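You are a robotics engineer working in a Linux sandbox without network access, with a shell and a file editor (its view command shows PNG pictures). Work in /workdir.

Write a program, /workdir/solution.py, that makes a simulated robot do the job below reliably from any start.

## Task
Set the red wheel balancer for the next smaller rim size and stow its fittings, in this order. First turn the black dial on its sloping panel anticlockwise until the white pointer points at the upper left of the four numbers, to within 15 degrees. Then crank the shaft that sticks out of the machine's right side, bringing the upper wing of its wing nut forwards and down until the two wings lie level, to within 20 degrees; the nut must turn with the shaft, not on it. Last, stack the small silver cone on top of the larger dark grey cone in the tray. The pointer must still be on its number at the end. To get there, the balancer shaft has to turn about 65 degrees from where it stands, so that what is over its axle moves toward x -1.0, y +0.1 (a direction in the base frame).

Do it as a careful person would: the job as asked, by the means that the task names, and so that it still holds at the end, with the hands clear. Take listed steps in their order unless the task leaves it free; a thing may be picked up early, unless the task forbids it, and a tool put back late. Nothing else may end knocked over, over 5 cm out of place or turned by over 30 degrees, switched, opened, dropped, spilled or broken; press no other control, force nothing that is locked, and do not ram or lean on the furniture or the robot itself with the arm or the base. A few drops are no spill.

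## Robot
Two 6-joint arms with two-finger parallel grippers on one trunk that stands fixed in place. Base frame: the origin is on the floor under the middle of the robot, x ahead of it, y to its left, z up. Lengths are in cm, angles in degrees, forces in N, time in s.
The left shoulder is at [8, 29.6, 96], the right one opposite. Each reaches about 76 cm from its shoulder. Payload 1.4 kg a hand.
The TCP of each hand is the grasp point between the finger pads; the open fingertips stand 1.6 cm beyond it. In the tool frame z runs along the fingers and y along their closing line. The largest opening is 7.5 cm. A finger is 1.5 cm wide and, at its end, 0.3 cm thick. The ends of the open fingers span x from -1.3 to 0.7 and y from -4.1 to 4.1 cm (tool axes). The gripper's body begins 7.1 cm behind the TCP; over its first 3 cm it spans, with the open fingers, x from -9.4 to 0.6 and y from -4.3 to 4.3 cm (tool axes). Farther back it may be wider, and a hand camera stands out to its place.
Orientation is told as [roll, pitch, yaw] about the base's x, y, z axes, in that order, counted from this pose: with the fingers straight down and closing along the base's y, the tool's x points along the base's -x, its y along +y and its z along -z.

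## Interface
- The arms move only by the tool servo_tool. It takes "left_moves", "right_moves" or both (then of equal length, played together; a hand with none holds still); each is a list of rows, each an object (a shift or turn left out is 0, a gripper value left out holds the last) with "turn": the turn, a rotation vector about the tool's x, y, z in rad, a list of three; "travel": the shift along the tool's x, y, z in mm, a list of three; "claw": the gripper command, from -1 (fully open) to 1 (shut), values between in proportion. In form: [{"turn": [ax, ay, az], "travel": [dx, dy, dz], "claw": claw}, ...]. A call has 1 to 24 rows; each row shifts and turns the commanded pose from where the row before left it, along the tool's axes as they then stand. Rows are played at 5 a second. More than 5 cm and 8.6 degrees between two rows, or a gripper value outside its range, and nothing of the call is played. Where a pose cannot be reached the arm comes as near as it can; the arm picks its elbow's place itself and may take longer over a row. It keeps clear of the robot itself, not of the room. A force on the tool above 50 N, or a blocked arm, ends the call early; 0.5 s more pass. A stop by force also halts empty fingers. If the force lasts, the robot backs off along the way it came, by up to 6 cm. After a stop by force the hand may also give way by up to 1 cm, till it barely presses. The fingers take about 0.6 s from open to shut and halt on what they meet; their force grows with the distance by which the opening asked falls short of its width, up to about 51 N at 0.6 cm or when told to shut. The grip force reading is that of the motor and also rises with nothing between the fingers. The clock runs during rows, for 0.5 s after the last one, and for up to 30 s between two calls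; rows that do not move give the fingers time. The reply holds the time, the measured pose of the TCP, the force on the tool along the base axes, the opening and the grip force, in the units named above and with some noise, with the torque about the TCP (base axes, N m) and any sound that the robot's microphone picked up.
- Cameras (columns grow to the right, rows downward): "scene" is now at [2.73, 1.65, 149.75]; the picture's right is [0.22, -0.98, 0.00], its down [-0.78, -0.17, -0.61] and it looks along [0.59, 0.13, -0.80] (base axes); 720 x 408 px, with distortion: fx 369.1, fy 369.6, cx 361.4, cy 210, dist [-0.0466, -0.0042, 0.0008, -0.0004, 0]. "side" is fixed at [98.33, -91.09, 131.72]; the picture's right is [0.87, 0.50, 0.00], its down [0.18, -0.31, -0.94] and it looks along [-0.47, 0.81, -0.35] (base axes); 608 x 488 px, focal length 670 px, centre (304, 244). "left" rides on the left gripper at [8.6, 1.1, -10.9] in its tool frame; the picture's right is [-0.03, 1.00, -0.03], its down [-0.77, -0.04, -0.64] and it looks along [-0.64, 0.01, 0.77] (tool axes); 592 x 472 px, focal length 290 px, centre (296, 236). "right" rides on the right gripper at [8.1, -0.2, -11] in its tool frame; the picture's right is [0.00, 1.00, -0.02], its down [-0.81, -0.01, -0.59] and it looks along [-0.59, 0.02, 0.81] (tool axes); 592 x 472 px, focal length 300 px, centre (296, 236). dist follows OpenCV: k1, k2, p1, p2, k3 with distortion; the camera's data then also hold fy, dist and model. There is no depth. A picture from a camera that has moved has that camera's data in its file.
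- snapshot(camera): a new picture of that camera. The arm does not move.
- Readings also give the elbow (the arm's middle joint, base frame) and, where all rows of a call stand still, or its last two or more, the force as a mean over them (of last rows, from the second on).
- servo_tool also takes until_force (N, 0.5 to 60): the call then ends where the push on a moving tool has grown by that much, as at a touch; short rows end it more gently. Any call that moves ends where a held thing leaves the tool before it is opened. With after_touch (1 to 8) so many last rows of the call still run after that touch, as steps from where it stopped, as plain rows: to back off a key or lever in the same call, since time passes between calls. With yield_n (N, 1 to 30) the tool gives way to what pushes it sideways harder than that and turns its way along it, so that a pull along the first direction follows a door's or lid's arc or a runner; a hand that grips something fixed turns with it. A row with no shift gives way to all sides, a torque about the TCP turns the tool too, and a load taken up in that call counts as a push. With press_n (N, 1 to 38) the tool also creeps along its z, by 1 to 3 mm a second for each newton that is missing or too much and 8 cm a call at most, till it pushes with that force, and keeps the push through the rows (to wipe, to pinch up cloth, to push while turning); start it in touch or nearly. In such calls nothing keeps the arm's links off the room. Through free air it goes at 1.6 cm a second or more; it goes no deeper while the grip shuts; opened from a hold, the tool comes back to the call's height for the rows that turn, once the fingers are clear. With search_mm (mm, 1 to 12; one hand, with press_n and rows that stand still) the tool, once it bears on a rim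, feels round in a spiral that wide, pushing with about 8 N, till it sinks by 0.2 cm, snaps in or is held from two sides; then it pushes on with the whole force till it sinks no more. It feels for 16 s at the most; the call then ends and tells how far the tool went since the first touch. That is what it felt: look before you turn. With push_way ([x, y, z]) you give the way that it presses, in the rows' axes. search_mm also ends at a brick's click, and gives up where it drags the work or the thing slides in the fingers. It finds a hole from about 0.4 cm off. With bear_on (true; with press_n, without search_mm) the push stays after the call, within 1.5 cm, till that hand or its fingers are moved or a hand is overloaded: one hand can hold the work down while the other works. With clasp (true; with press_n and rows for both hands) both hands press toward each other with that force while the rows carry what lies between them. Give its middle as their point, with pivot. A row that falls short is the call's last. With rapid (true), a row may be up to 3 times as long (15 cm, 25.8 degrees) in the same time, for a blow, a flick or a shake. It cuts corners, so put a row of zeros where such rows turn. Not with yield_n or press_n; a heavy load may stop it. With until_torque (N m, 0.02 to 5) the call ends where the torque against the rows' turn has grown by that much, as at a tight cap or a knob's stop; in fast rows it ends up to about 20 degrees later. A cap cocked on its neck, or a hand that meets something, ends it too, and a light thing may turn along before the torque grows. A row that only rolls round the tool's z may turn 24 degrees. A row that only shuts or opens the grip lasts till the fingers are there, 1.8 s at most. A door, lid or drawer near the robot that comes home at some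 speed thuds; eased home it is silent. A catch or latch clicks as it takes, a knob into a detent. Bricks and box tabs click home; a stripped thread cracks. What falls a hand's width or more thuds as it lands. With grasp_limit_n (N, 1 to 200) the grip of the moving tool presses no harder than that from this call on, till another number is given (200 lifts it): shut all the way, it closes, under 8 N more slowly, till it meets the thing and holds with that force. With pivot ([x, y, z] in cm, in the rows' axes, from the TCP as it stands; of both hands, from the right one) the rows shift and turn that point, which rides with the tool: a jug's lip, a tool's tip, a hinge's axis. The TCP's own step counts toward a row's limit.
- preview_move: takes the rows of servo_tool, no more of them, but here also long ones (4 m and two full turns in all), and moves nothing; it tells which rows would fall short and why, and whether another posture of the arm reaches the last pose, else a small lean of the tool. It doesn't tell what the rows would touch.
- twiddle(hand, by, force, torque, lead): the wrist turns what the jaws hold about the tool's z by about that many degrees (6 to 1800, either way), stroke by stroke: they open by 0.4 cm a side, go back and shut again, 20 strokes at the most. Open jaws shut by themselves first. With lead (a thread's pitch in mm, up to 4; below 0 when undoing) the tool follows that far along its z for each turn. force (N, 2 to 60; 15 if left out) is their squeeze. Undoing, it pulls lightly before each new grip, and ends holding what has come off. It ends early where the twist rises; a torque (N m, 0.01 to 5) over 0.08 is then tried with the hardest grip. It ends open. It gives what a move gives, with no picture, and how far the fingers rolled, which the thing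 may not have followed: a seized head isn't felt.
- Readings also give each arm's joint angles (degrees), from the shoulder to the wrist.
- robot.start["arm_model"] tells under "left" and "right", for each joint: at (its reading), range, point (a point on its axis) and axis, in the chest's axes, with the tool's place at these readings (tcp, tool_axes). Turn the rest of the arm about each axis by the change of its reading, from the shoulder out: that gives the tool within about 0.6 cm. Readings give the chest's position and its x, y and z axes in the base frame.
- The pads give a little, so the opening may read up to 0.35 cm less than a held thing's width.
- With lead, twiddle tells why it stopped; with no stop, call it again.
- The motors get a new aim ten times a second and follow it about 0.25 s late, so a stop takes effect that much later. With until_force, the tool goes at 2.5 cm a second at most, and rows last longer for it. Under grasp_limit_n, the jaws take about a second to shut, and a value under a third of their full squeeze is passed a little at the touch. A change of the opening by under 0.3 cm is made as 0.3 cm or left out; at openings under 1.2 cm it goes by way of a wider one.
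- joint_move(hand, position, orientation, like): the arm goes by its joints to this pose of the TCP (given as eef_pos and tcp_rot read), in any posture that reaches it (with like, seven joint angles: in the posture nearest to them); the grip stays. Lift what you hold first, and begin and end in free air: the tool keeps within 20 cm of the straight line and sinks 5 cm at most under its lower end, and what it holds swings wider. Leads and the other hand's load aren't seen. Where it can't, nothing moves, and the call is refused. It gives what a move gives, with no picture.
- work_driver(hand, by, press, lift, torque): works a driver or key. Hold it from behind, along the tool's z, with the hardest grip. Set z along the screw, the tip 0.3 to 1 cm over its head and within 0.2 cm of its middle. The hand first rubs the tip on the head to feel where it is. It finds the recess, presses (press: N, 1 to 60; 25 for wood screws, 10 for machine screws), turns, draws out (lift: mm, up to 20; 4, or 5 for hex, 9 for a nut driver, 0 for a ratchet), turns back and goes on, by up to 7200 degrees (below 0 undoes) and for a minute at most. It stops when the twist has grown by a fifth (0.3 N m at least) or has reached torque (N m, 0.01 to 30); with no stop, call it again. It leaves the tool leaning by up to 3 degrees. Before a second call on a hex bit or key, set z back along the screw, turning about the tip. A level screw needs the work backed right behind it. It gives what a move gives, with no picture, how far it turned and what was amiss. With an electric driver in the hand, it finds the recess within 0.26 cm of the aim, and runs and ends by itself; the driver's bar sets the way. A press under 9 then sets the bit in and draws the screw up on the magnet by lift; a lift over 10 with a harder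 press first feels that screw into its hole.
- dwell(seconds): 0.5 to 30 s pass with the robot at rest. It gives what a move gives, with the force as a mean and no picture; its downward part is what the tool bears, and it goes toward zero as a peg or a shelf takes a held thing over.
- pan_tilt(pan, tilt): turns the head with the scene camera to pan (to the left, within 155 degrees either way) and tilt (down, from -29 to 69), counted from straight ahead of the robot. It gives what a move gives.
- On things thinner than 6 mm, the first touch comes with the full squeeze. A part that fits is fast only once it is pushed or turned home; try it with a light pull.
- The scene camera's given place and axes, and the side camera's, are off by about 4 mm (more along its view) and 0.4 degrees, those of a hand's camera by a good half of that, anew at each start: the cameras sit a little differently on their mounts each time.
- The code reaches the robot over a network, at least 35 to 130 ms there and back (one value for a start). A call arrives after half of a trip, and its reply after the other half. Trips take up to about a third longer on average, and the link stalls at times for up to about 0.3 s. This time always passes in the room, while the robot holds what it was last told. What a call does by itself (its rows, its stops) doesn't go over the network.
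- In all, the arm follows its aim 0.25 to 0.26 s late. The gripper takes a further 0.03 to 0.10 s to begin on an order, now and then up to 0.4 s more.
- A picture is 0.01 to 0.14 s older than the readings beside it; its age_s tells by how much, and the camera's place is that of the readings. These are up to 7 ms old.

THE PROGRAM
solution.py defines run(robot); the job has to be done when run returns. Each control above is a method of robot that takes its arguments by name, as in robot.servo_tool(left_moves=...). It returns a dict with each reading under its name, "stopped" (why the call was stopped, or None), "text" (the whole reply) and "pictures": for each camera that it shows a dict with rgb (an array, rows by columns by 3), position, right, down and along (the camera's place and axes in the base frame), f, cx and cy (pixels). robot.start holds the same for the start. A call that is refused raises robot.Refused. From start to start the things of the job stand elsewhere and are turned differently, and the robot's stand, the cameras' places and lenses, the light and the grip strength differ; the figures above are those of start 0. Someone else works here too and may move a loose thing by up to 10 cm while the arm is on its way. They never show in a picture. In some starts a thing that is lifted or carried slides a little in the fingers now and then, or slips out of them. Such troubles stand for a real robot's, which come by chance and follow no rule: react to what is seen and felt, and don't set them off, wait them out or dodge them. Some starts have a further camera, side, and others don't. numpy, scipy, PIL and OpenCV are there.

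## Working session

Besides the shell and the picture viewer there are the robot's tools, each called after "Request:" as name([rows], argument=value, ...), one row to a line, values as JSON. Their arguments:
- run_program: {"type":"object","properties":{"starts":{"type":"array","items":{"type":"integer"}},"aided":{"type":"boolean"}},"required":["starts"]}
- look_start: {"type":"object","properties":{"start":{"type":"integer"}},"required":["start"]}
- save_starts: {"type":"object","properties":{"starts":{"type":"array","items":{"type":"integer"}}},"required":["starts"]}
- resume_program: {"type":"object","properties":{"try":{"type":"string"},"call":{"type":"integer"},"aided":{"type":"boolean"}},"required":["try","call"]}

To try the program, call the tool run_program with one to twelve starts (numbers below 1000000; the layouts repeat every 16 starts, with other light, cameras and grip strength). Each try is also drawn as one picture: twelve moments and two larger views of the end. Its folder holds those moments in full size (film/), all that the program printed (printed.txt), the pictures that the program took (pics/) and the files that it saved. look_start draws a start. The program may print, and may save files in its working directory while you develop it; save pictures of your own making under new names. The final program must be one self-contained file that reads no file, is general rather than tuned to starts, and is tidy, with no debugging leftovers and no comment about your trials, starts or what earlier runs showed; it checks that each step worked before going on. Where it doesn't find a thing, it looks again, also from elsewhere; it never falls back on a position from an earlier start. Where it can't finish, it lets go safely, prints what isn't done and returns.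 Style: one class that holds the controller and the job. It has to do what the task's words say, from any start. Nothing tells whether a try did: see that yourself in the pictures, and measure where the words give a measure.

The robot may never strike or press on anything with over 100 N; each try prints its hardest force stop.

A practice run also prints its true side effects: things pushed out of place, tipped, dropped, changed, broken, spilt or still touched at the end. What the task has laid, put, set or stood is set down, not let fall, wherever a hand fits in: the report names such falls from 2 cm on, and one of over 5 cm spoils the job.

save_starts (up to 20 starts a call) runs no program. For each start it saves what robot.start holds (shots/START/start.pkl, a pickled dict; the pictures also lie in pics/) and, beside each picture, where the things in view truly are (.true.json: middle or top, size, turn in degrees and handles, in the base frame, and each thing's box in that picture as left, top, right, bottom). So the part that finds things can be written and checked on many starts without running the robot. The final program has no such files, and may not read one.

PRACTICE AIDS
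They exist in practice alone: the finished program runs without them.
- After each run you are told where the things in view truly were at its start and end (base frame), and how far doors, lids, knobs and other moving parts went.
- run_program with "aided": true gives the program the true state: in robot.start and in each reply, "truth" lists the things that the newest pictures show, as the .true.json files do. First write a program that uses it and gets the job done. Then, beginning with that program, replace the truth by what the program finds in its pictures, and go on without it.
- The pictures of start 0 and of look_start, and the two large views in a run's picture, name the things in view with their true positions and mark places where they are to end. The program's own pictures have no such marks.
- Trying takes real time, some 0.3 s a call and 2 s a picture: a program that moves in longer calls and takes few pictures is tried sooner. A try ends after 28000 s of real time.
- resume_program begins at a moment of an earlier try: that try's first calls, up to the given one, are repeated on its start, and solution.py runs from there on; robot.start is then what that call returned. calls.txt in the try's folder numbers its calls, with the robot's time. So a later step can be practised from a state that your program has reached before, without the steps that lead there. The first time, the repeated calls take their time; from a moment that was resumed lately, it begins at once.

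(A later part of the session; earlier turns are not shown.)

Request:
run_program(starts=[1011,1012,1013,1014,1015,1016])

```text
start 1011: the program ran to its end; ended at 234 s after 162 calls; force stops 0; side effects: none; picture: runs/053_start1011/film.png
truly, at the start (base frame, cm): rim size dial middle [75.0, -11.6, 95.2], turned to 160.0 degrees (shut 0.0, open 240.0); balancer shaft middle [31.7, -22.1, 72.3], turned to 25.0 degrees (shut 0.0, open 360.0); centring cone middle [53.3, 16.3, 89.2], turned -130.0 degrees; centring cone middle [45.3, 5.3, 89.4], turned 126.0 degrees; wheel weight middle [45.9, 24.8, 87.8], turned -105.0 degrees; wheel weight middle [38.0, 13.5, 87.9], turned -106.0 degrees; balancer wing nut middle [24.9, -30.2, 72.3], turned to 0.0 degrees (shut 0.0, open 180.0); wheel weight middle [56.7, 36.0, 87.8], turned -124.0 degrees; balancer start button middle [66.9, -19.1, 93.4], slid to -0.0 (shut 0.0, open 0.6); balancer calibrate button middle [70.9, -22.5, 98.1], slid to -0.0 (shut 0.0, open 0.6); spanner middle [65.8, 35.5, 87.8], turned -130.0 degrees; wheel weight middle [65.6, 46.5, 88.0], turned -134.0 degrees; crumpled duster middle [62.2, 4.7, 90.5], its own corners [[59.7, 19.8, 87.5], [48.6, -0.1, 87.6], [65.4, -9.0, 89.0], [75.4, 10.6, 87.5]], 53% lying open
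truly, at the end (base frame, cm): rim size dial middle [75.0, -11.6, 95.2], turned to 83.5 degrees (shut 0.0, open 240.0); balancer shaft middle [31.7, -22.1, 72.3], turned to 39.0 degrees (shut 0.0, open 360.0); centring cone middle [53.3, 16.3, 89.2], turned -130.0 degrees; centring cone middle [45.3, 5.3, 89.4], turned 126.0 degrees; balancer wing nut middle [24.9, -30.2, 72.3], turned to 0.0 degrees (shut 0.0, open 180.0); wheel weight middle [45.9, 24.8, 87.8], turned -105.0 degrees
truly, parts that move: rim size dial turns from 0 (shut) to 240 (open) degrees: 160 at the start, 83.5 to 160 on the way, 83.5 at the end; balancer shaft turns from 0 (shut) to 360 (open) degrees: 25 at the start, 25 to 39.2 on the way, 39 at the end; balancer wing nut turns from 0 (shut) to 180 (open) degrees: 0 at the start, 0 to 0 on the way, 0 at the end; balancer start button slides from 0 (shut) to 6 (open) mm: -0 at the start, -0 to -0 on the way, -0 at the end; balancer calibrate button slides from 0 (shut) to 6 (open) mm: -0 at the start, -0 to -0 on the way, -0 at the end
Stopped, since the wings stay 53 degrees from level and are not forced. Not done: cranking the shaft, stacking the cones, checking the pointer.

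start 1012: the program ran to its end; ended at 217 s after 145 calls; force stops 0; side effects: none; picture: runs/053_start1012/film.png
truly, at the start (base frame, cm): rim size dial middle [76.0, -15.6, 95.1], turned to 160.0 degrees (shut 0.0, open 240.0); balancer shaft middle [32.0, -24.9, 72.0], turned to 25.0 degrees (shut 0.0, open 360.0); centring cone middle [55.0, 13.2, 89.0], turned -132.0 degrees; centring cone middle [46.2, 1.7, 89.3], turned -10.0 degrees; wheel weight middle [48.8, 23.0, 87.7], turned -108.0 degrees; wheel weight middle [59.3, 33.1, 87.7], turned -121.0 degrees; wheel weight middle [38.3, 9.7, 87.9], turned -103.0 degrees; balancer wing nut middle [24.9, -32.8, 72.0], turned to 0.0 degrees (shut 0.0, open 180.0); spanner middle [68.2, 32.1, 87.6], turned -132.0 degrees; balancer start button middle [67.6, -22.9, 93.3], slid to -0.0 (shut 0.0, open 0.6); wheel weight middle [68.2, 43.9, 87.9], turned -137.0 degrees; balancer calibrate button middle [71.6, -26.4, 98.1], slid to -0.0 (shut 0.0, open 0.6); crumpled duster middle [63.7, 1.0, 90.6], its own corners [[61.9, 16.0, 87.4], [49.9, -2.7, 87.4], [67.1, -13.4, 88.7], [77.0, 6.5, 87.4]], 50% lying open; tin of shaft wax middle [63.8, 1.0, 91.6], turned -132.0 degrees; weights bag middle [80.0, 17.6, 88.7]
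truly, at the end (base frame, cm): rim size dial middle [76.0, -15.6, 95.1], turned to 78.6 degrees (shut 0.0, open 240.0); balancer shaft middle [32.0, -24.9, 72.0], turned to 39.2 degrees (shut 0.0, open 360.0); centring cone middle [55.0, 13.2, 89.0], turned -132.0 degrees; centring cone middle [46.2, 1.7, 89.3], turned -10.0 degrees; balancer wing nut middle [24.9, -32.8, 72.0], turned to 0.1 degrees (shut 0.0, open 180.0)
truly, parts that move: rim size dial turns from 0 (shut) to 240 (open) degrees: 160 at the start, 78.6 to 160.3 on the way, 78.6 at the end; balancer shaft turns from 0 (shut) to 360 (open) degrees: 25 at the start, 25 to 39.4 on the way, 39.2 at the end; balancer wing nut turns from 0 (shut) to 180 (open) degrees: 0 at the start, 0 to 0.1 on the way, 0.1 at the end; balancer start button slides from 0 (shut) to 6 (open) mm: -0 at the start, -0 to -0 on the way, -0 at the end; balancer calibrate button slides from 0 (shut) to 6 (open) mm: -0 at the start, -0 to -0 on the way, -0 at the end
Stopped, since the wings stay 51 degrees from level and are not forced. Not done: cranking the shaft, stacking the cones, checking the pointer.

start 1013: the program ran to its end; ended at 286 s after 187 calls; force stops 0; side effects: none; picture: runs/053_start1013/film.png
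truly, at the start (base frame, cm): rim size dial middle [79.6, 4.9, 93.4], turned to 160.0 degrees (shut 0.0, open 240.0); balancer shaft middle [51.9, -29.5, 70.7], turned to 25.0 degrees (shut 0.0, open 360.0); centring cone middle [45.6, 13.7, 87.5], turned -93.0 degrees; centring cone middle [48.9, 2.6, 87.8], turned -28.0 degrees; spanner middle [44.5, 36.3, 86.1], turned -99.0 degrees; weights bag middle [62.0, 32.7, 87.0]; wheel weight middle [35.9, 32.1, 86.2], turned -88.0 degrees; wheel weight middle [35.5, 17.4, 86.1], turned -70.0 degrees; wheel weight middle [35.9, 45.8, 86.1], turned 85.0 degrees; crumpled duster middle [59.9, 9.9, 88.7], its own corners [[49.0, 20.2, 85.9], [52.5, -2.8, 85.9], [70.6, 0.7, 87.3], [66.8, 22.5, 85.8]], 51% lying open; balancer wing nut middle [51.4, -40.0, 70.7], turned to 0.0 degrees (shut 0.0, open 180.0); wheel weight middle [34.8, 2.2, 86.1], turned 123.0 degrees
truly, at the end (base frame, cm): rim size dial middle [79.6, 4.9, 93.4], turned to 80.5 degrees (shut 0.0, open 240.0); balancer shaft middle [51.9, -29.5, 70.7], turned to 92.9 degrees (shut 0.0, open 360.0); centring cone middle [48.9, 2.6, 91.7], turned -92.0 degrees; centring cone middle [48.8, 2.6, 87.8], turned -28.0 degrees; wheel weight middle [35.9, 45.8, 86.1], turned 85.0 degrees; wheel weight middle [35.9, 32.1, 86.2], turned -88.0 degrees; spanner middle [44.5, 36.3, 86.1], turned -99.0 degrees
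truly, parts that move: rim size dial turns from 0 (shut) to 240 (open) degrees: 160 at the start, 80.5 to 160 on the way, 80.5 at the end; balancer shaft turns from 0 (shut) to 360 (open) degrees: 25 at the start, 25 to 92.9 on the way, 92.9 at the end; balancer wing nut turns from 0 (shut) to 180 (open) degrees: 0 at the start, 0 to 0.4 on the way, 0.4 at the end; balancer calibrate button slides from 0 (shut) to 6 (open) mm: -0 at the start, -0 to -0 on the way, -0 at the end; balancer start button slides from 0 (shut) to 6 (open) mm: -0 at the start, -0 to -0 on the way, -0 at the end

start 1014: the program ran to its end; ended at 260 s after 167 calls; force stops 0; side effects: none; picture: runs/053_start1014/film.png
truly, at the start (base frame, cm): rim size dial middle [81.3, 14.8, 95.6], turned to 160.0 degrees (shut 0.0, open 240.0); balancer shaft middle [51.7, -18.6, 72.6], turned to 25.0 degrees (shut 0.0, open 360.0); centring cone middle [47.5, 25.5, 89.5], turned -96.0 degrees; centring cone middle [48.3, 13.6, 89.7], turned -93.0 degrees; wheel weight middle [37.5, 29.5, 88.2], turned -73.0 degrees; wheel weight middle [40.0, 43.0, 88.2], turned -90.0 degrees; balancer wing nut middle [50.6, -29.1, 72.6], turned to 0.0 degrees (shut 0.0, open 180.0); spanner middle [47.6, 48.6, 88.2], turned 82.0 degrees; wheel weight middle [35.3, 15.2, 88.2], turned -70.0 degrees; wheel weight middle [39.7, 60.1, 88.2], turned -96.0 degrees; weights bag middle [65.0, 44.1, 89.1]; crumpled duster middle [61.7, 21.0, 91.1], its own corners [[51.2, 31.7, 87.9], [53.1, 9.7, 87.9], [71.6, 11.8, 89.2], [69.0, 32.8, 87.9]], 48% lying open
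truly, at the end (base frame, cm): rim size dial middle [81.3, 14.8, 95.6], turned to 85.8 degrees (shut 0.0, open 240.0); balancer shaft middle [51.7, -18.6, 72.6], turned to 90.4 degrees (shut 0.0, open 360.0); centring cone middle [48.5, 13.6, 93.4], turned -95.0 degrees; centring cone middle [48.3, 13.6, 89.7], turned -93.0 degrees; wheel weight middle [39.7, 60.1, 88.2], turned -96.0 degrees; wheel weight middle [40.0, 43.0, 88.2], turned -90.0 degrees; wheel weight middle [37.5, 29.5, 88.2], turned -73.0 degrees; spanner middle [47.6, 48.6, 88.2], turned 82.0 degrees
truly, parts that move: rim size dial turns from 0 (shut) to 240 (open) degrees: 160 at the start, 85.8 to 160 on the way, 85.8 at the end; balancer shaft turns from 0 (shut) to 360 (open) degrees: 25 at the start, 25 to 90.4 on the way, 90.4 at the end; balancer wing nut turns from 0 (shut) to 180 (open) degrees: 0 at the start, 0 to 0.3 on the way, 0.3 at the end; balancer calibrate button slides from 0 (shut) to 6 (open) mm: -0 at the start, -0 to -0 on the way, -0 at the end; balancer start button slides from 0 (shut) to 6 (open) mm: -0 at the start, -0 to -0 on the way, -0 at the end

start 1015: the program ran to its end; ended at 299 s after 211 calls; force stops 0; side effects: none; picture: runs/053_start1015/film.png
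truly, at the start (base frame, cm): rim size dial middle [77.9, -4.3, 95.7], turned to 160.0 degrees (shut 0.0, open 240.0); balancer shaft middle [34.9, -15.7, 72.8], turned to 25.0 degrees (shut 0.0, open 360.0); centring cone middle [55.7, 23.2, 89.7], turned -129.0 degrees; centring cone middle [47.1, 9.7, 89.9], turned 69.0 degrees; wheel weight middle [39.2, 20.5, 88.3], turned -98.0 degrees; wheel weight middle [48.6, 30.0, 88.4], turned -115.0 degrees; balancer wing nut middle [28.2, -23.9, 72.8], turned to 0.0 degrees (shut 0.0, open 180.0); balancer start button middle [70.0, -12.0, 93.9], slid to -0.0 (shut 0.0, open 0.6); balancer calibrate button middle [74.1, -15.3, 98.7], slid to -0.0 (shut 0.0, open 0.6); crumpled duster middle [65.0, 11.6, 90.9], its own corners [[62.8, 26.4, 88.0], [51.3, 6.4, 88.1], [67.9, -2.3, 89.5], [78.1, 17.8, 88.0]], 53% lying open; spanner middle [68.5, 42.8, 88.3], turned -125.0 degrees; wheel weight middle [67.4, 55.2, 88.3], turned -124.0 degrees
truly, at the end (base frame, cm): rim size dial middle [77.9, -4.3, 95.7], turned to 82.3 degrees (shut 0.0, open 240.0); balancer shaft middle [34.9, -15.7, 72.8], turned to 92.7 degrees (shut 0.0, open 360.0); centring cone middle [47.4, 9.5, 93.6], turned -130.0 degrees; centring cone middle [47.1, 9.7, 89.9], turned 69.0 degrees; wheel weight middle [39.2, 20.5, 88.3], turned -98.0 degrees; wheel weight middle [48.6, 30.0, 88.4], turned -115.0 degrees
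truly, parts that move: rim size dial turns from 0 (shut) to 240 (open) degrees: 160 at the start, 82.3 to 160 on the way, 82.3 at the end; balancer shaft turns from 0 (shut) to 360 (open) degrees: 25 at the start, 25 to 92.7 on the way, 92.7 at the end; balancer wing nut turns from 0 (shut) to 180 (open) degrees: 0 at the start, 0 to 0.1 on the way, 0.1 at the end; balancer start button slides from 0 (shut) to 6 (open) mm: -0 at the start, -0 to -0 on the way, -0 at the end; balancer calibrate button slides from 0 (shut) to 6 (open) mm: -0 at the start, -0 to -0 on the way, -0 at the end

start 1016: the program ran to its end; ended at 216 s after 142 calls; force stops 0; side effects: balancer nut is still touched; picture: runs/053_start1016/film.png
truly, at the start (base frame, cm): rim size dial middle [76.8, -13.1, 96.6], turned to 160.0 degrees (shut 0.0, open 240.0); balancer shaft middle [32.5, -20.7, 73.4], turned to 25.0 degrees (shut 0.0, open 360.0); centring cone middle [56.9, 16.6, 90.5], turned -134.0 degrees; centring cone middle [49.2, 8.1, 90.8], turned -44.0 degrees; wheel weight middle [51.7, 25.3, 89.1], turned -111.0 degrees; wheel weight middle [41.5, 15.6, 89.2], turned 73.0 degrees; balancer wing nut middle [25.0, -28.4, 73.4], turned to 0.0 degrees (shut 0.0, open 180.0); wheel weight middle [61.7, 36.7, 89.1], turned -121.0 degrees; balancer start button middle [68.2, -20.1, 94.8], slid to -0.0 (shut 0.0, open 0.6); spanner middle [72.2, 34.5, 89.1], turned -140.0 degrees; balancer calibrate button middle [72.0, -23.8, 99.6], slid to -0.0 (shut 0.0, open 0.6); wheel weight middle [70.8, 46.7, 89.1], turned -135.0 degrees; crumpled duster middle [64.9, 4.0, 92.0], its own corners [[64.3, 19.1, 88.9], [50.6, 0.4, 88.9], [66.2, -10.1, 89.9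], [78.4, 8.7, 88.8]], 49% lying open; weights bag middle [82.1, 20.2, 90.0]
truly, at the end (base frame, cm): rim size dial middle [76.8, -13.1, 96.6], turned to 79.9 degrees (shut 0.0, open 240.0); balancer shaft middle [32.5, -20.7, 73.4], turned to 40.7 degrees (shut 0.0, open 360.0); centring cone middle [56.9, 16.6, 90.5], turned -134.0 degrees; centring cone middle [49.2, 8.1, 90.8], turned -44.0 degrees; balancer wing nut middle [25.0, -28.4, 73.4], turned to 0.0 degrees (shut 0.0, open 180.0)
truly, parts that move: rim size dial turns from 0 (shut) to 240 (open) degrees: 160 at the start, 79.8 to 160 on the way, 79.9 at the end; balancer shaft turns from 0 (shut) to 360 (open) degrees: 25 at the start, 25 to 40.9 on the way, 40.7 at the end; balancer wing nut turns from 0 (shut) to 180 (open) degrees: 0 at the start, 0 to 0.1 on the way, 0 at the end; balancer start button slides from 0 (shut) to 6 (open) mm: -0 at the start, -0 to -0 on the way, -0 at the end; balancer calibrate button slides from 0 (shut) to 6 (open) mm: -0 at the start, -0 to -0 on the way, -0 at the end
Stopped, since the wings stay 47 degrees from level and are not forced. Not done: cranking the shaft, stacking the cones, checking the pointer.
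```

```bash
cd /workdir && python3 -c "
from PIL import Image
import glob
ims=[]
for s in (1011,1012,1016):
    f=sorted(glob.glob(f'runs/053_start{s}/pics/*_right.png'))[-1]; print(f); ims.append(Image.open(f))
W,H=ims[0].size
o=Image.new('RGB',(3*W,H))
for i,m in enumerate(ims): o.paste(m,(i*W,0))
o.point(lambda v:int(255*(v/255)**.55)).save('/tmp/blk.png')"
```

```text
runs/053_start1011/pics/190_right.png
runs/053_start1012/pics/172_right.png
runs/053_start1016/pics/169_right.png
```

View /tmp/blk.png

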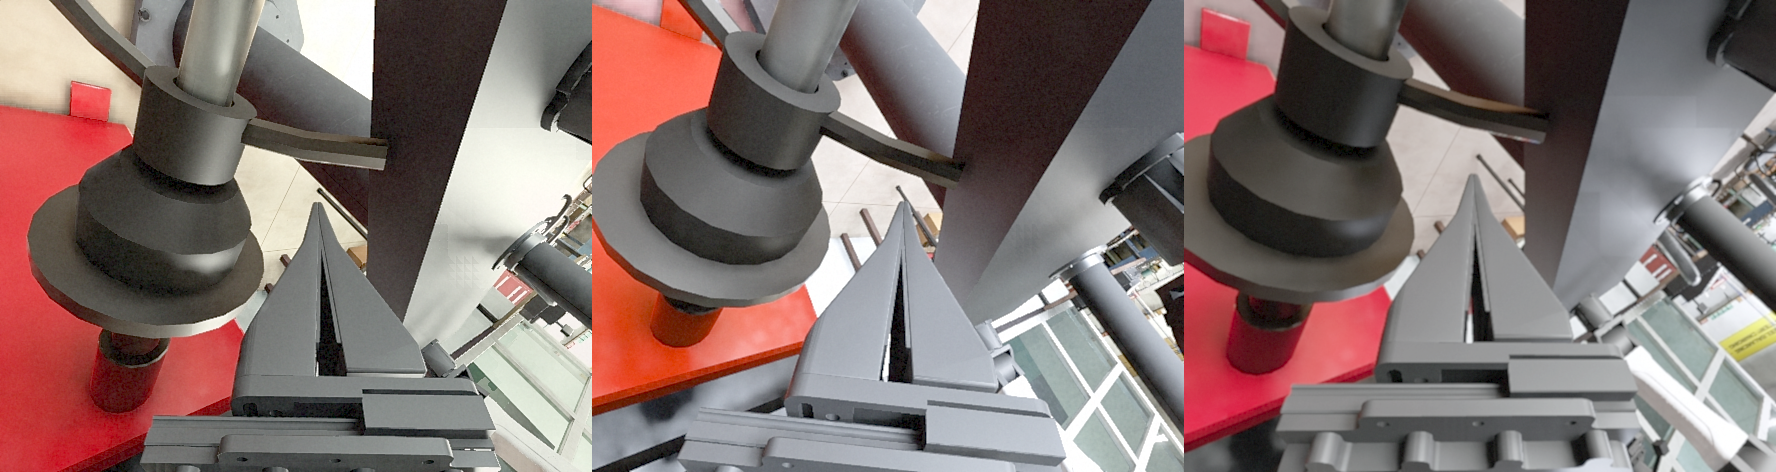

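Request:
run_program(starts=[1017,1018,1019,1020,1021,1022,1023,1024,1025,1026])

```text
start 1017: the program ran to its end; ended at 281 s after 188 calls; force stops 0; side effects: none; picture: runs/054_start1017/film.png
truly, at the start (base frame, cm): rim size dial middle [77.2, -0.2, 84.7], turned to 160.0 degrees (shut 0.0, open 240.0); balancer shaft middle [37.4, -2.7, 64.2], turned to 25.0 degrees (shut 0.0, open 360.0); centring cone middle [62.5, 27.9, 79.3], turned -140.0 degrees; centring cone middle [55.4, 20.4, 79.5], turned 143.0 degrees; wheel weight middle [47.3, 26.8, 78.1], turned -109.0 degrees; balancer wing nut middle [30.1, -8.7, 64.2], turned to 0.0 degrees (shut 0.0, open 180.0); wheel weight middle [57.0, 36.2, 78.1], turned -120.0 degrees; crumpled duster middle [68.5, 16.2, 80.4], its own corners [[68.4, 30.0, 77.9], [55.6, 14.8, 77.9], [68.6, 3.4, 79.0], [81.3, 19.0, 77.8]], 52% lying open
truly, at the end (base frame, cm): rim size dial middle [77.2, -0.2, 84.7], turned to 80.2 degrees (shut 0.0, open 240.0); balancer shaft middle [37.4, -2.7, 64.2], turned to 90.9 degrees (shut 0.0, open 360.0); centring cone middle [55.7, 20.3, 82.9], turned -140.0 degrees; centring cone middle [55.4, 20.4, 79.5], turned 143.0 degrees; balancer hood middle [59.3, -54.9, 110.9], turned to -0.0 degrees (shut 58.0, open 0.0)
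truly, parts that move: rim size dial turns from 0 (shut) to 240 (open) degrees: 160 at the start, 80 to 160.8 on the way, 80.2 at the end; balancer shaft turns from 0 (shut) to 360 (open) degrees: 25 at the start, 25 to 90.9 on the way, 90.9 at the end; balancer wing nut turns from 0 (shut) to 180 (open) degrees: 0 at the start, 0 to 0.1 on the way, 0.1 at the end; balancer hood turns from 58 (shut) to 0 (open) degrees: -0 at the start, -0 to -0 on the way, -0 at the end; balancer start button slides from 0 (shut) to 6 (open) mm: -0 at the start, -0 to -0 on the way, -0 at the end; balancer calibrate button slides from 0 (shut) to 6 (open) mm: -0 at the start, -0 to -0 on the way, -0 at the end

start 1018: the program ran to its end; ended at 288 s after 198 calls; force stops 0; side effects: none; picture: runs/054_start1018/film.png
truly, at the start (base frame, cm): rim size dial middle [74.3, 29.1, 83.7], turned to 160.0 degrees (shut 0.0, open 240.0); balancer shaft middle [54.3, -5.0, 63.4], turned to 25.0 degrees (shut 0.0, open 360.0); centring cone middle [43.1, 32.5, 78.5], turned -84.0 degrees; centring cone middle [46.4, 20.4, 78.7], turned -66.0 degrees; wheel weight middle [33.6, 34.1, 77.4], turned -67.0 degrees; wheel weight middle [34.4, 19.6, 77.2], turned -51.0 degrees; wheel weight middle [32.8, 47.3, 77.2], turned -77.0 degrees; crumpled duster middle [56.1, 30.9, 79.5], its own corners [[45.2, 38.6, 77.0], [50.3, 19.6, 76.9], [66.6, 24.0, 78.1], [60.5, 43.0, 76.9]], 51% lying open; spanner middle [38.4, 52.3, 77.2], turned -84.0 degrees; wheel weight middle [30.2, 59.7, 77.2], turned -88.0 degrees; weights bag middle [55.1, 51.3, 77.9]
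truly, at the end (base frame, cm): rim size dial middle [74.3, 29.1, 83.7], turned to 78.7 degrees (shut 0.0, open 240.0); balancer shaft middle [54.3, -5.0, 63.4], turned to 88.0 degrees (shut 0.0, open 360.0); centring cone middle [46.4, 20.4, 82.2], turned -86.0 degrees; centring cone middle [46.4, 20.4, 78.7], turned -66.0 degrees; wheel weight middle [30.2, 59.7, 77.2], turned -88.0 degrees; wheel weight middle [32.8, 47.3, 77.2], turned -77.0 degrees; spanner middle [38.4, 52.3, 77.2], turned -84.0 degrees; wheel weight middle [33.6, 34.1, 77.4], turned -67.0 degrees
truly, parts that move: rim size dial turns from 0 (shut) to 240 (open) degrees: 160 at the start, 78.7 to 160.1 on the way, 78.7 at the end; balancer shaft turns from 0 (shut) to 360 (open) degrees: 25 at the start, 25 to 88 on the way, 88 at the end; balancer calibrate button slides from 0 (shut) to 6 (open) mm: -0 at the start, -0 to -0 on the way, -0 at the end; balancer start button slides from 0 (shut) to 6 (open) mm: -0 at the start, -0 to -0 on the way, -0 at the end; balancer wing nut turns from 0 (shut) to 180 (open) degrees: -0 at the start, -0 to 0.6 on the way, 0.6 at the end

start 1019: the program ran to its end; ended at 281 s after 184 calls; force stops 0; side effects: none; picture: runs/054_start1019/film.png
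truly, at the start (base frame, cm): rim size dial middle [83.1, 25.7, 96.4], turned to 160.0 degrees (shut 0.0, open 240.0); balancer shaft middle [60.5, -12.9, 73.3], turned to 25.0 degrees (shut 0.0, open 360.0); centring cone middle [47.8, 29.5, 90.3], turned -84.0 degrees; centring cone middle [53.4, 14.3, 90.6], turned -135.0 degrees; wheel weight middle [36.7, 44.5, 89.0], turned -73.0 degrees; wheel weight middle [34.5, 59.9, 89.0], turned -80.0 degrees; wheel weight middle [35.6, 31.1, 89.0], turned -67.0 degrees; spanner middle [42.6, 52.9, 88.9], turned -82.0 degrees; balancer wing nut middle [61.6, -23.5, 73.3], turned to 0.0 degrees (shut 0.0, open 180.0); wheel weight middle [39.5, 15.2, 89.0], turned -50.0 degrees; weights bag middle [61.4, 50.7, 90.0]
truly, at the end (base frame, cm): rim size dial middle [83.1, 25.7, 96.4], turned to 80.4 degrees (shut 0.0, open 240.0); balancer shaft middle [60.5, -12.9, 73.3], turned to 95.5 degrees (shut 0.0, open 360.0); centring cone middle [53.6, 14.1, 94.4], turned -84.0 degrees; centring cone middle [53.3, 14.3, 90.6], turned -136.0 degrees; wheel weight middle [34.5, 59.9, 89.0], turned -80.0 degrees; wheel weight middle [36.7, 44.5, 89.0], turned -73.0 degrees; spanner middle [42.6, 52.9, 88.9], turned -82.0 degrees; wheel weight middle [35.6, 31.1, 89.0], turned -67.0 degrees
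truly, parts that move: rim size dial turns from 0 (shut) to 240 (open) degrees: 160 at the start, 80.4 to 160 on the way, 80.4 at the end; balancer shaft turns from 0 (shut) to 360 (open) degrees: 25 at the start, 25 to 95.5 on the way, 95.5 at the end; balancer wing nut turns from 0 (shut) to 180 (open) degrees: 0 at the start, 0 to 0.3 on the way, 0.3 at the end; balancer calibrate button slides from 0 (shut) to 6 (open) mm: -0 at the start, -0 to -0 on the way, -0 at the end; balancer start button slides from 0 (shut) to 6 (open) mm: -0 at the start, -0 to -0 on the way, -0 at the end

start 1020: the program ran to its end; ended at 260 s after 182 calls; force stops 0; side effects: none; picture: runs/054_start1020/film.png
truly, at the start (base frame, cm): rim size dial middle [80.6, 13.7, 94.9], turned to 160.0 degrees (shut 0.0, open 240.0); balancer shaft middle [53.6, -21.9, 71.9], turned to 25.0 degrees (shut 0.0, open 360.0); centring cone middle [46.0, 21.7, 88.8], turned -91.0 degrees; centring cone middle [48.5, 5.6, 89.1], turned 85.0 degrees; wheel weight middle [35.0, 53.9, 87.5], turned -96.0 degrees; wheel weight middle [36.1, 37.8, 87.5], turned -82.0 degrees; balancer wing nut middle [53.4, -32.5, 71.9], turned to 0.0 degrees (shut 0.0, open 180.0); spanner middle [44.1, 45.4, 87.4], turned 91.0 degrees; wheel weight middle [36.1, 23.5, 87.5], turned 115.0 degrees; wheel weight middle [35.2, 10.5, 87.5], turned -66.0 degrees; weights bag middle [62.1, 41.6, 88.5]
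truly, at the end (base frame, cm): rim size dial middle [80.6, 13.7, 94.9], turned to 79.9 degrees (shut 0.0, open 240.0); balancer shaft middle [53.6, -21.9, 71.9], turned to 92.6 degrees (shut 0.0, open 360.0); centring cone middle [48.8, 5.5, 92.7], turned -91.0 degrees; centring cone middle [48.5, 5.6, 89.1], turned 85.0 degrees; wheel weight middle [35.0, 53.9, 87.5], turned -96.0 degrees; wheel weight middle [36.1, 37.8, 87.5], turned -82.0 degrees; spanner middle [44.1, 45.4, 87.4], turned 91.0 degrees; wheel weight middle [36.1, 23.5, 87.5], turned 115.0 degrees
truly, parts that move: rim size dial turns from 0 (shut) to 240 (open) degrees: 160 at the start, 79.9 to 160 on the way, 79.9 at the end; balancer shaft turns from 0 (shut) to 360 (open) degrees: 25 at the start, 25 to 92.6 on the way, 92.6 at the end; balancer wing nut turns from 0 (shut) to 180 (open) degrees: 0 at the start, 0 to 0.1 on the way, 0.1 at the end; balancer calibrate button slides from 0 (shut) to 6 (open) mm: -0 at the start, -0 to -0 on the way, -0 at the end; balancer start button slides from 0 (shut) to 6 (open) mm: -0 at the start, -0 to -0 on the way, -0 at the end

start 1021: the program ran to its end; ended at 225 s after 151 calls; force stops 0; side effects: none; picture: runs/054_start1021/film.png
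truly, at the start (base frame, cm): rim size dial middle [80.8, 24.9, 87.2], turned to 160.0 degrees (shut 0.0, open 240.0); balancer shaft middle [59.7, -9.7, 66.3], turned to 25.0 degrees (shut 0.0, open 360.0); centring cone middle [48.9, 29.0, 81.7], turned -85.0 degrees; centring cone middle [52.0, 14.4, 82.0], turned -7.0 degrees; wheel weight middle [39.9, 30.5, 80.5], turned -65.0 degrees; wheel weight middle [41.1, 17.5, 80.5], turned -60.0 degrees; wheel weight middle [36.6, 43.5, 80.5], turned -75.0 degrees; spanner middle [44.5, 49.4, 80.4], turned -85.0 degrees; wheel weight middle [36.6, 57.3, 80.5], turned -88.0 degrees; crumpled duster middle [62.2, 27.2, 83.0], its own corners [[51.4, 35.2, 80.3], [56.0, 15.9, 80.2], [72.6, 20.0, 81.3], [66.9, 39.2, 80.2]], 49% lying open; weights bag middle [61.6, 48.2, 81.3]
truly, at the end (base frame, cm): rim size dial middle [80.8, 24.9, 87.2], turned to 80.8 degrees (shut 0.0, open 240.0); balancer shaft middle [59.7, -9.7, 66.3], turned to 91.1 degrees (shut 0.0, open 360.0); centring cone middle [52.1, 14.3, 85.4], turned -85.0 degrees; centring cone middle [52.0, 14.4, 82.0], turned -7.0 degrees; wheel weight middle [36.6, 43.5, 80.5], turned -75.0 degrees; wheel weight middle [36.6, 57.3, 80.5], turned -88.0 degrees; spanner middle [44.5, 49.4, 80.4], turned -85.0 degrees; wheel weight middle [39.9, 30.5, 80.5], turned -65.0 degrees
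truly, parts that move: rim size dial turns from 0 (shut) to 240 (open) degrees: 160 at the start, 80.8 to 160 on the way, 80.8 at the end; balancer shaft turns from 0 (shut) to 360 (open) degrees: 25 at the start, 25 to 91.1 on the way, 91.1 at the end; balancer calibrate button slides from 0 (shut) to 6 (open) mm: -0 at the start, -0 to -0 on the way, -0 at the end; balancer start button slides from 0 (shut) to 6 (open) mm: -0 at the start, -0 to -0 on the way, -0 at the end; balancer wing nut turns from 0 (shut) to 180 (open) degrees: -0 at the start, -0 to 0.4 on the way, 0.4 at the end

start 1022: the program ran to its end; ended at 223 s after 156 calls; force stops 0; side effects: none; picture: runs/054_start1022/film.png
truly, at the start (base frame, cm): rim size dial middle [68.1, -37.3, 95.9], turned to 160.0 degrees (shut 0.0, open 240.0); balancer shaft middle [22.9, -42.1, 72.5], turned to 25.0 degrees (shut 0.0, open 360.0); centring cone middle [49.9, -6.1, 89.8], turned -138.0 degrees; centring cone middle [41.5, -19.6, 90.2], turned 119.0 degrees; wheel weight middle [34.4, -7.4, 88.4], turned 74.0 degrees; wheel weight middle [55.9, 12.7, 88.4], turned -122.0 degrees; wheel weight middle [44.1, 4.7, 88.4], turned -118.0 degrees; wheel weight middle [67.2, 23.4, 88.4], turned -140.0 degrees; crumpled duster middle [57.1, -19.3, 91.0], its own corners [[57.5, -4.0, 88.1], [42.3, -22.6, 88.0], [56.9, -34.0, 88.1], [71.3, -15.3, 88.1]], 51% lying open; balancer wing nut middle [14.9, -49.3, 72.5], turned to 0.0 degrees (shut 0.0, open 180.0); spanner middle [65.4, 11.3, 88.3], turned -136.0 degrees; balancer start button middle [58.9, -43.8, 94.1], slid to -0.0 (shut 0.0, open 0.6); balancer calibrate button middle [62.5, -47.7, 98.9], slid to -0.0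 (shut 0.0, open 0.6)
truly, at the end (base frame, cm): rim size dial middle [68.1, -37.3, 95.9], turned to 84.9 degrees (shut 0.0, open 240.0); balancer shaft middle [22.9, -42.1, 72.5], turned to 91.8 degrees (shut 0.0, open 360.0); centring cone middle [41.9, -19.3, 94.1], turned -139.0 degrees; centring cone middle [41.5, -19.7, 90.2], turned 119.0 degrees; balancer wing nut middle [14.9, -49.3, 72.5], turned to 0.1 degrees (shut 0.0, open 180.0)
truly, parts that move: rim size dial turns from 0 (shut) to 240 (open) degrees: 160 at the start, 84.5 to 160.5 on the way, 84.9 at the end; balancer shaft turns from 0 (shut) to 360 (open) degrees: 25 at the start, 25 to 91.8 on the way, 91.8 at the end; balancer wing nut turns from 0 (shut) to 180 (open) degrees: 0 at the start, 0 to 0.1 on the way, 0.1 at the end; balancer start button slides from 0 (shut) to 6 (open) mm: -0 at the start, -0 to -0 on the way, -0 at the end; balancer calibrate button slides from 0 (shut) to 6 (open) mm: -0 at the start, -0 to -0 on the way, -0 at the end

start 1023: the program ran to its end; ended at 232 s after 157 calls; force stops 0; side effects: none; picture: runs/054_start1023/film.png
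truly, at the start (base frame, cm): rim size dial middle [73.8, 12.1, 86.1], turned to 160.0 degrees (shut 0.0, open 240.0); balancer shaft middle [46.8, -18.5, 65.1], turned to 25.0 degrees (shut 0.0, open 360.0); centring cone middle [42.9, 21.6, 80.5], turned -95.0 degrees; centring cone middle [42.4, 11.5, 80.8], turned -80.0 degrees; wheel weight middle [32.6, 12.3, 79.3], turned -62.0 degrees; wheel weight middle [34.7, 24.6, 79.3], turned 102.0 degrees; wheel weight middle [34.8, 36.7, 79.3], turned -86.0 degrees; crumpled duster middle [55.8, 17.5, 81.7], its own corners [[46.0, 27.4, 79.1], [48.0, 6.4, 79.1], [66.0, 8.9, 80.3], [62.7, 28.7, 79.0]], 51% lying open; spanner middle [42.1, 42.7, 79.3], turned -95.0 degrees; wheel weight middle [34.6, 52.2, 79.6], turned -99.0 degrees; weights bag middle [58.7, 38.4, 80.1]
truly, at the end (base frame, cm): rim size dial middle [73.8, 12.1, 86.1], turned to 79.5 degrees (shut 0.0, open 240.0); balancer shaft middle [46.8, -18.5, 65.1], turned to 90.9 degrees (shut 0.0, open 360.0); centring cone middle [42.6, 11.2, 84.2], turned -95.0 degrees; centring cone middle [42.4, 11.5, 80.8], turned -80.0 degrees; wheel weight middle [34.6, 52.2, 79.6], turned -99.0 degrees; wheel weight middle [34.8, 36.7, 79.3], turned -86.0 degrees; spanner middle [42.1, 42.7, 79.3], turned -95.0 degrees; wheel weight middle [34.7, 24.6, 79.3], turned 102.0 degrees
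truly, parts that move: rim size dial turns from 0 (shut) to 240 (open) degrees: 160 at the start, 79.5 to 160 on the way, 79.5 at the end; balancer shaft turns from 0 (shut) to 360 (open) degrees: 25 at the start, 25 to 90.9 on the way, 90.9 at the end; balancer calibrate button slides from 0 (shut) to 6 (open) mm: -0 at the start, -0 to -0 on the way, -0 at the end; balancer start button slides from 0 (shut) to 6 (open) mm: -0 at the start, -0 to -0 on the way, -0 at the end; balancer wing nut turns from 0 (shut) to 180 (open) degrees: -0 at the start, -0 to 0.2 on the way, 0.2 at the end

start 1024: the program ran to its end; ended at 231 s after 158 calls; force stops 0; side effects: none; picture: runs/054_start1024/film.png
truly, at the start (base frame, cm): rim size dial middle [70.3, 19.2, 86.3], turned to 160.0 degrees (shut 0.0, open 240.0); balancer shaft middle [44.6, -12.2, 65.4], turned to 25.0 degrees (shut 0.0, open 360.0); centring cone middle [39.2, 27.6, 80.8], turned -93.0 degrees; centring cone middle [38.4, 12.8, 81.0], turned 82.0 degrees; wheel weight middle [30.2, 17.1, 79.6], turned -61.0 degrees; wheel weight middle [30.3, 30.3, 79.6], turned 104.0 degrees; crumpled duster middle [52.1, 24.0, 82.0], its own corners [[42.2, 33.5, 79.3], [44.5, 13.4, 79.3], [61.9, 15.4, 80.6], [58.7, 35.6, 79.3]], 53% lying open; wheel weight middle [30.6, 44.4, 79.6], turned -83.0 degrees; spanner middle [38.0, 48.2, 79.5], turned -94.0 degrees; weights bag middle [54.4, 44.9, 80.4]; wheel weight middle [30.6, 57.4, 79.6], turned -95.0 degrees; balancer wing nut middle [44.1, -21.8, 65.4], turned to -0.0 degrees (shut 0.0, open 180.0); balancer start button middle [68.6, 9.3, 84.7], slid to -0.0 (shut 0.0, open 0.6); balancer calibrate button middle [73.3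, 9.0, 89.0], slid to -0.0 (shut 0.0, open 0.6)
truly, at the end (base frame, cm): rim size dial middle [70.3, 19.2, 86.3], turned to 80.1 degrees (shut 0.0, open 240.0); balancer shaft middle [44.6, -12.2, 65.4], turned to 89.2 degrees (shut 0.0, open 360.0); centring cone middle [37.9, 13.0, 84.5], turned -93.0 degrees; centring cone middle [38.4, 12.8, 81.0], turned 82.0 degrees; wheel weight middle [30.6, 57.4, 79.6], turned -95.0 degrees; wheel weight middle [30.6, 44.4, 79.6], turned -83.0 degrees; spanner middle [38.0, 48.2, 79.5], turned -94.0 degrees; wheel weight middle [30.3, 30.3, 79.6], turned 104.0 degrees
truly, parts that move: rim size dial turns from 0 (shut) to 240 (open) degrees: 160 at the start, 80.1 to 160 on the way, 80.1 at the end; balancer shaft turns from 0 (shut) to 360 (open) degrees: 25 at the start, 25 to 89.2 on the way, 89.2 at the end; balancer wing nut turns from 0 (shut) to 180 (open) degrees: -0 at the start, -0 to 0.1 on the way, 0.1 at the end; balancer start button slides from 0 (shut) to 6 (open) mm: -0 at the start, -0 to -0 on the way, -0 at the end; balancer calibrate button slides from 0 (shut) to 6 (open) mm: -0 at the start, -0 to -0 on the way, -0 at the end

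start 1025: the program ran to its end; ended at 234 s after 149 calls; force stops 0; side effects: none; picture: runs/054_start1025/film.png
truly, at the start (base frame, cm): rim size dial middle [73.4, 23.3, 87.7], turned to 160.0 degrees (shut 0.0, open 240.0); balancer shaft middle [50.8, -11.5, 66.3], turned to 25.0 degrees (shut 0.0, open 360.0); centring cone middle [40.8, 28.4, 82.0], turned -87.0 degrees; centring cone middle [42.5, 16.7, 82.3], turned 111.0 degrees; wheel weight middle [30.8, 30.7, 80.8], turned -69.0 degrees; wheel weight middle [31.2, 16.3, 80.9], turned -51.0 degrees; wheel weight middle [29.1, 42.4, 80.8], turned -72.0 degrees; crumpled duster middle [54.4, 26.2, 83.5], its own corners [[44.0, 35.0, 80.5], [48.1, 14.5, 80.5], [64.9, 19.4, 81.7], [59.5, 38.1, 80.5]], 48% lying open; spanner middle [38.7, 48.6, 80.7], turned -85.0 degrees; wheel weight middle [28.7, 56.9, 80.8], turned -86.0 degrees; weights bag middle [54.4, 47.7, 81.7]
truly, at the end (base frame, cm): rim size dial middle [73.4, 23.3, 87.7], turned to 83.2 degrees (shut 0.0, open 240.0); balancer shaft middle [50.8, -11.5, 66.3], turned to 90.6 degrees (shut 0.0, open 360.0); centring cone middle [42.8, 16.6, 85.8], turned -86.0 degrees; centring cone middle [42.5, 16.7, 82.3], turned 111.0 degrees; wheel weight middle [28.7, 56.9, 80.8], turned -86.0 degrees; wheel weight middle [29.1, 42.4, 80.8], turned -72.0 degrees; spanner middle [38.7, 48.6, 80.7], turned -85.0 degrees; wheel weight middle [30.8, 30.7, 80.8], turned -69.0 degrees
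truly, parts that move: rim size dial turns from 0 (shut) to 240 (open) degrees: 160 at the start, 83.2 to 160 on the way, 83.2 at the end; balancer shaft turns from 0 (shut) to 360 (open) degrees: 25 at the start, 25 to 90.6 on the way, 90.6 at the end; balancer calibrate button slides from 0 (shut) to 6 (open) mm: -0 at the start, -0 to -0 on the way, -0 at the end; balancer start button slides from 0 (shut) to 6 (open) mm: -0 at the start, -0 to -0 on the way, -0 at the end; balancer wing nut turns from 0 (shut) to 180 (open) degrees: -0 at the start, -0 to 0.5 on the way, 0.5 at the end

start 1026: the program ran to its end; ended at 240 s after 166 calls; force stops 0; side effects: none; picture: runs/054_start1026/film.png
truly, at the start (base frame, cm): rim size dial middle [80.8, 31.4, 97.8], turned to 160.0 degrees (shut 0.0, open 240.0); balancer shaft middle [55.1, -6.0, 74.4], turned to 25.0 degrees (shut 0.0, open 360.0); centring cone middle [45.4, 37.9, 91.6], turned -88.0 degrees; centring cone middle [47.9, 26.1, 91.9], turned 13.0 degrees; wheel weight middle [34.9, 40.4, 90.3], turned -72.0 degrees; wheel weight middle [35.6, 54.3, 90.2], turned -83.0 degrees; balancer wing nut middle [55.4, -16.8, 74.4], turned to 0.0 degrees (shut 0.0, open 180.0); spanner middle [42.3, 60.8, 90.2], turned -86.0 degrees; wheel weight middle [35.6, 25.7, 90.3], turned -54.0 degrees; wheel weight middle [33.5, 69.4, 90.3], turned -93.0 degrees; crumpled duster middle [60.1, 34.9, 93.1], its own corners [[48.5, 44.9, 90.0], [52.8, 21.8, 90.0], [70.7, 25.0, 89.9], [66.2, 47.9, 89.9]], 49% lying open; weights bag middle [60.6, 58.6, 91.2]
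truly, at the end (base frame, cm): rim size dial middle [80.8, 31.4, 97.8], turned to 86.5 degrees (shut 0.0, open 240.0); balancer shaft middle [55.1, -6.0, 74.4], turned to 90.1 degrees (shut 0.0, open 360.0); centring cone middle [48.1, 26.2, 95.8], turned -88.0 degrees; centring cone middle [47.9, 26.1, 91.9], turned 13.0 degrees; wheel weight middle [35.6, 54.3, 90.2], turned -83.0 degrees; wheel weight middle [34.9, 40.4, 90.3], turned -72.0 degrees; wheel weight middle [33.5, 69.4, 90.3], turned -93.0 degrees; spanner middle [42.3, 60.8, 90.2], turned -86.0 degrees; wheel weight middle [35.6, 25.7, 90.3], turned -54.0 degrees
truly, parts that move: rim size dial turns from 0 (shut) to 240 (open) degrees: 160 at the start, 86.5 to 160 on the way, 86.5 at the end; balancer shaft turns from 0 (shut) to 360 (open) degrees: 25 at the start, 25 to 90.6 on the way, 90.1 at the end; balancer wing nut turns from 0 (shut) to 180 (open) degrees: 0 at the start, 0 to 0.2 on the way, 0.2 at the end; balancer calibrate button slides from 0 (shut) to 6 (open) mm: -0 at the start, -0 to -0 on the way, -0 at the end; balancer start button slides from 0 (shut) to 6 (open) mm: -0 at the start, -0 to -0 on the way, -0 at the end
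```

```bash
cd /workdir && for d in runs/053_start* runs/054_start*; do echo "$(basename $d) head looks: $(grep -c pan_tilt $d/calls.txt) at $(grep pan_tilt $d/calls.txt | awk '{printf "%s ", $2}') printed: $(wc -c < $d/printed.txt)"; done; md5sum solution.py runs/054_start1026/solution.py; python3 -c "
from PIL import Image, ImageDraw
import glob
o=Image.new('RGB',(5*380,4*280))
for i,s in enumerate(range(1017,1027)):
    d=f'runs/054_start{s}/pics/'
    hand=sorted(glob.glob(d+'*_right.png')+glob.glob(d+'*_left.png'))[-1]; sc=sorted(glob.glob(d+'*_scene.png'))[-1]
    a=Image.open(hand).crop((106,40,486,320)); b=Image.open(sc).crop((190,70,570,350))
    for k,m in enumerate((a,b)):
        m=m.convert('RGB').point(lambda v:int(255*(v/255)**.7)); ImageDraw.Draw(m).text((4,4),str(s),fill=(0,255,255)); o.paste(m,((i%5)*380,((i//5)*2+k)*280))
o.save('/tmp/end.png')"
```

```text
053_start1011 head looks: 2 at 8.3 18.6  printed: 144
053_start1012 head looks: 2 at 8.9 18.5  printed: 144
053_start1013 head looks: 4 at 9.4 19.3 201.4 266.3  printed: 0
053_start1014 head looks: 4 at 8.4 18.9 172.4 244.9  printed: 0
053_start1015 head looks: 4 at 8.2 17.9 209.8 275.9  printed: 0
053_start1016 head looks: 2 at 8.7 18.5  printed: 144
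054_start1017 head looks: 4 at 9.5 18.9 198.5 263.8  printed: 0
054_start1018 head looks: 5 at 10.0 20.1 152.6 203.1 274.0  printed: 0
054_start1019 head looks: 4 at 8.3 18.5 196.6 264.9  printed: 0
054_start1020 head looks: 4 at 7.8 18.0 182.6 244.2  printed: 0
054_start1021 head looks: 4 at 9.3 19.2 147.0 209.4  printed: 0
054_start1022 head looks: 4 at 8.2 18.0 140.1 207.7  printed: 0
054_start1023 head looks: 4 at 9.4 18.9 146.9 215.5  printed: 0
054_start1024 head looks: 4 at 9.5 19.4 150.0 217.6  printed: 0
054_start1025 head looks: 4 at 9.5 19.8 154.1 216.9  printed: 0
054_start1026 head looks: 4 at 8.0 18.6 165.8 225.3  printed: 0
7e14d75fa89a40655204c6955c66106f  solution.py
7e14d75fa89a40655204c6955c66106f  runs/054_start1026/solution.py
```

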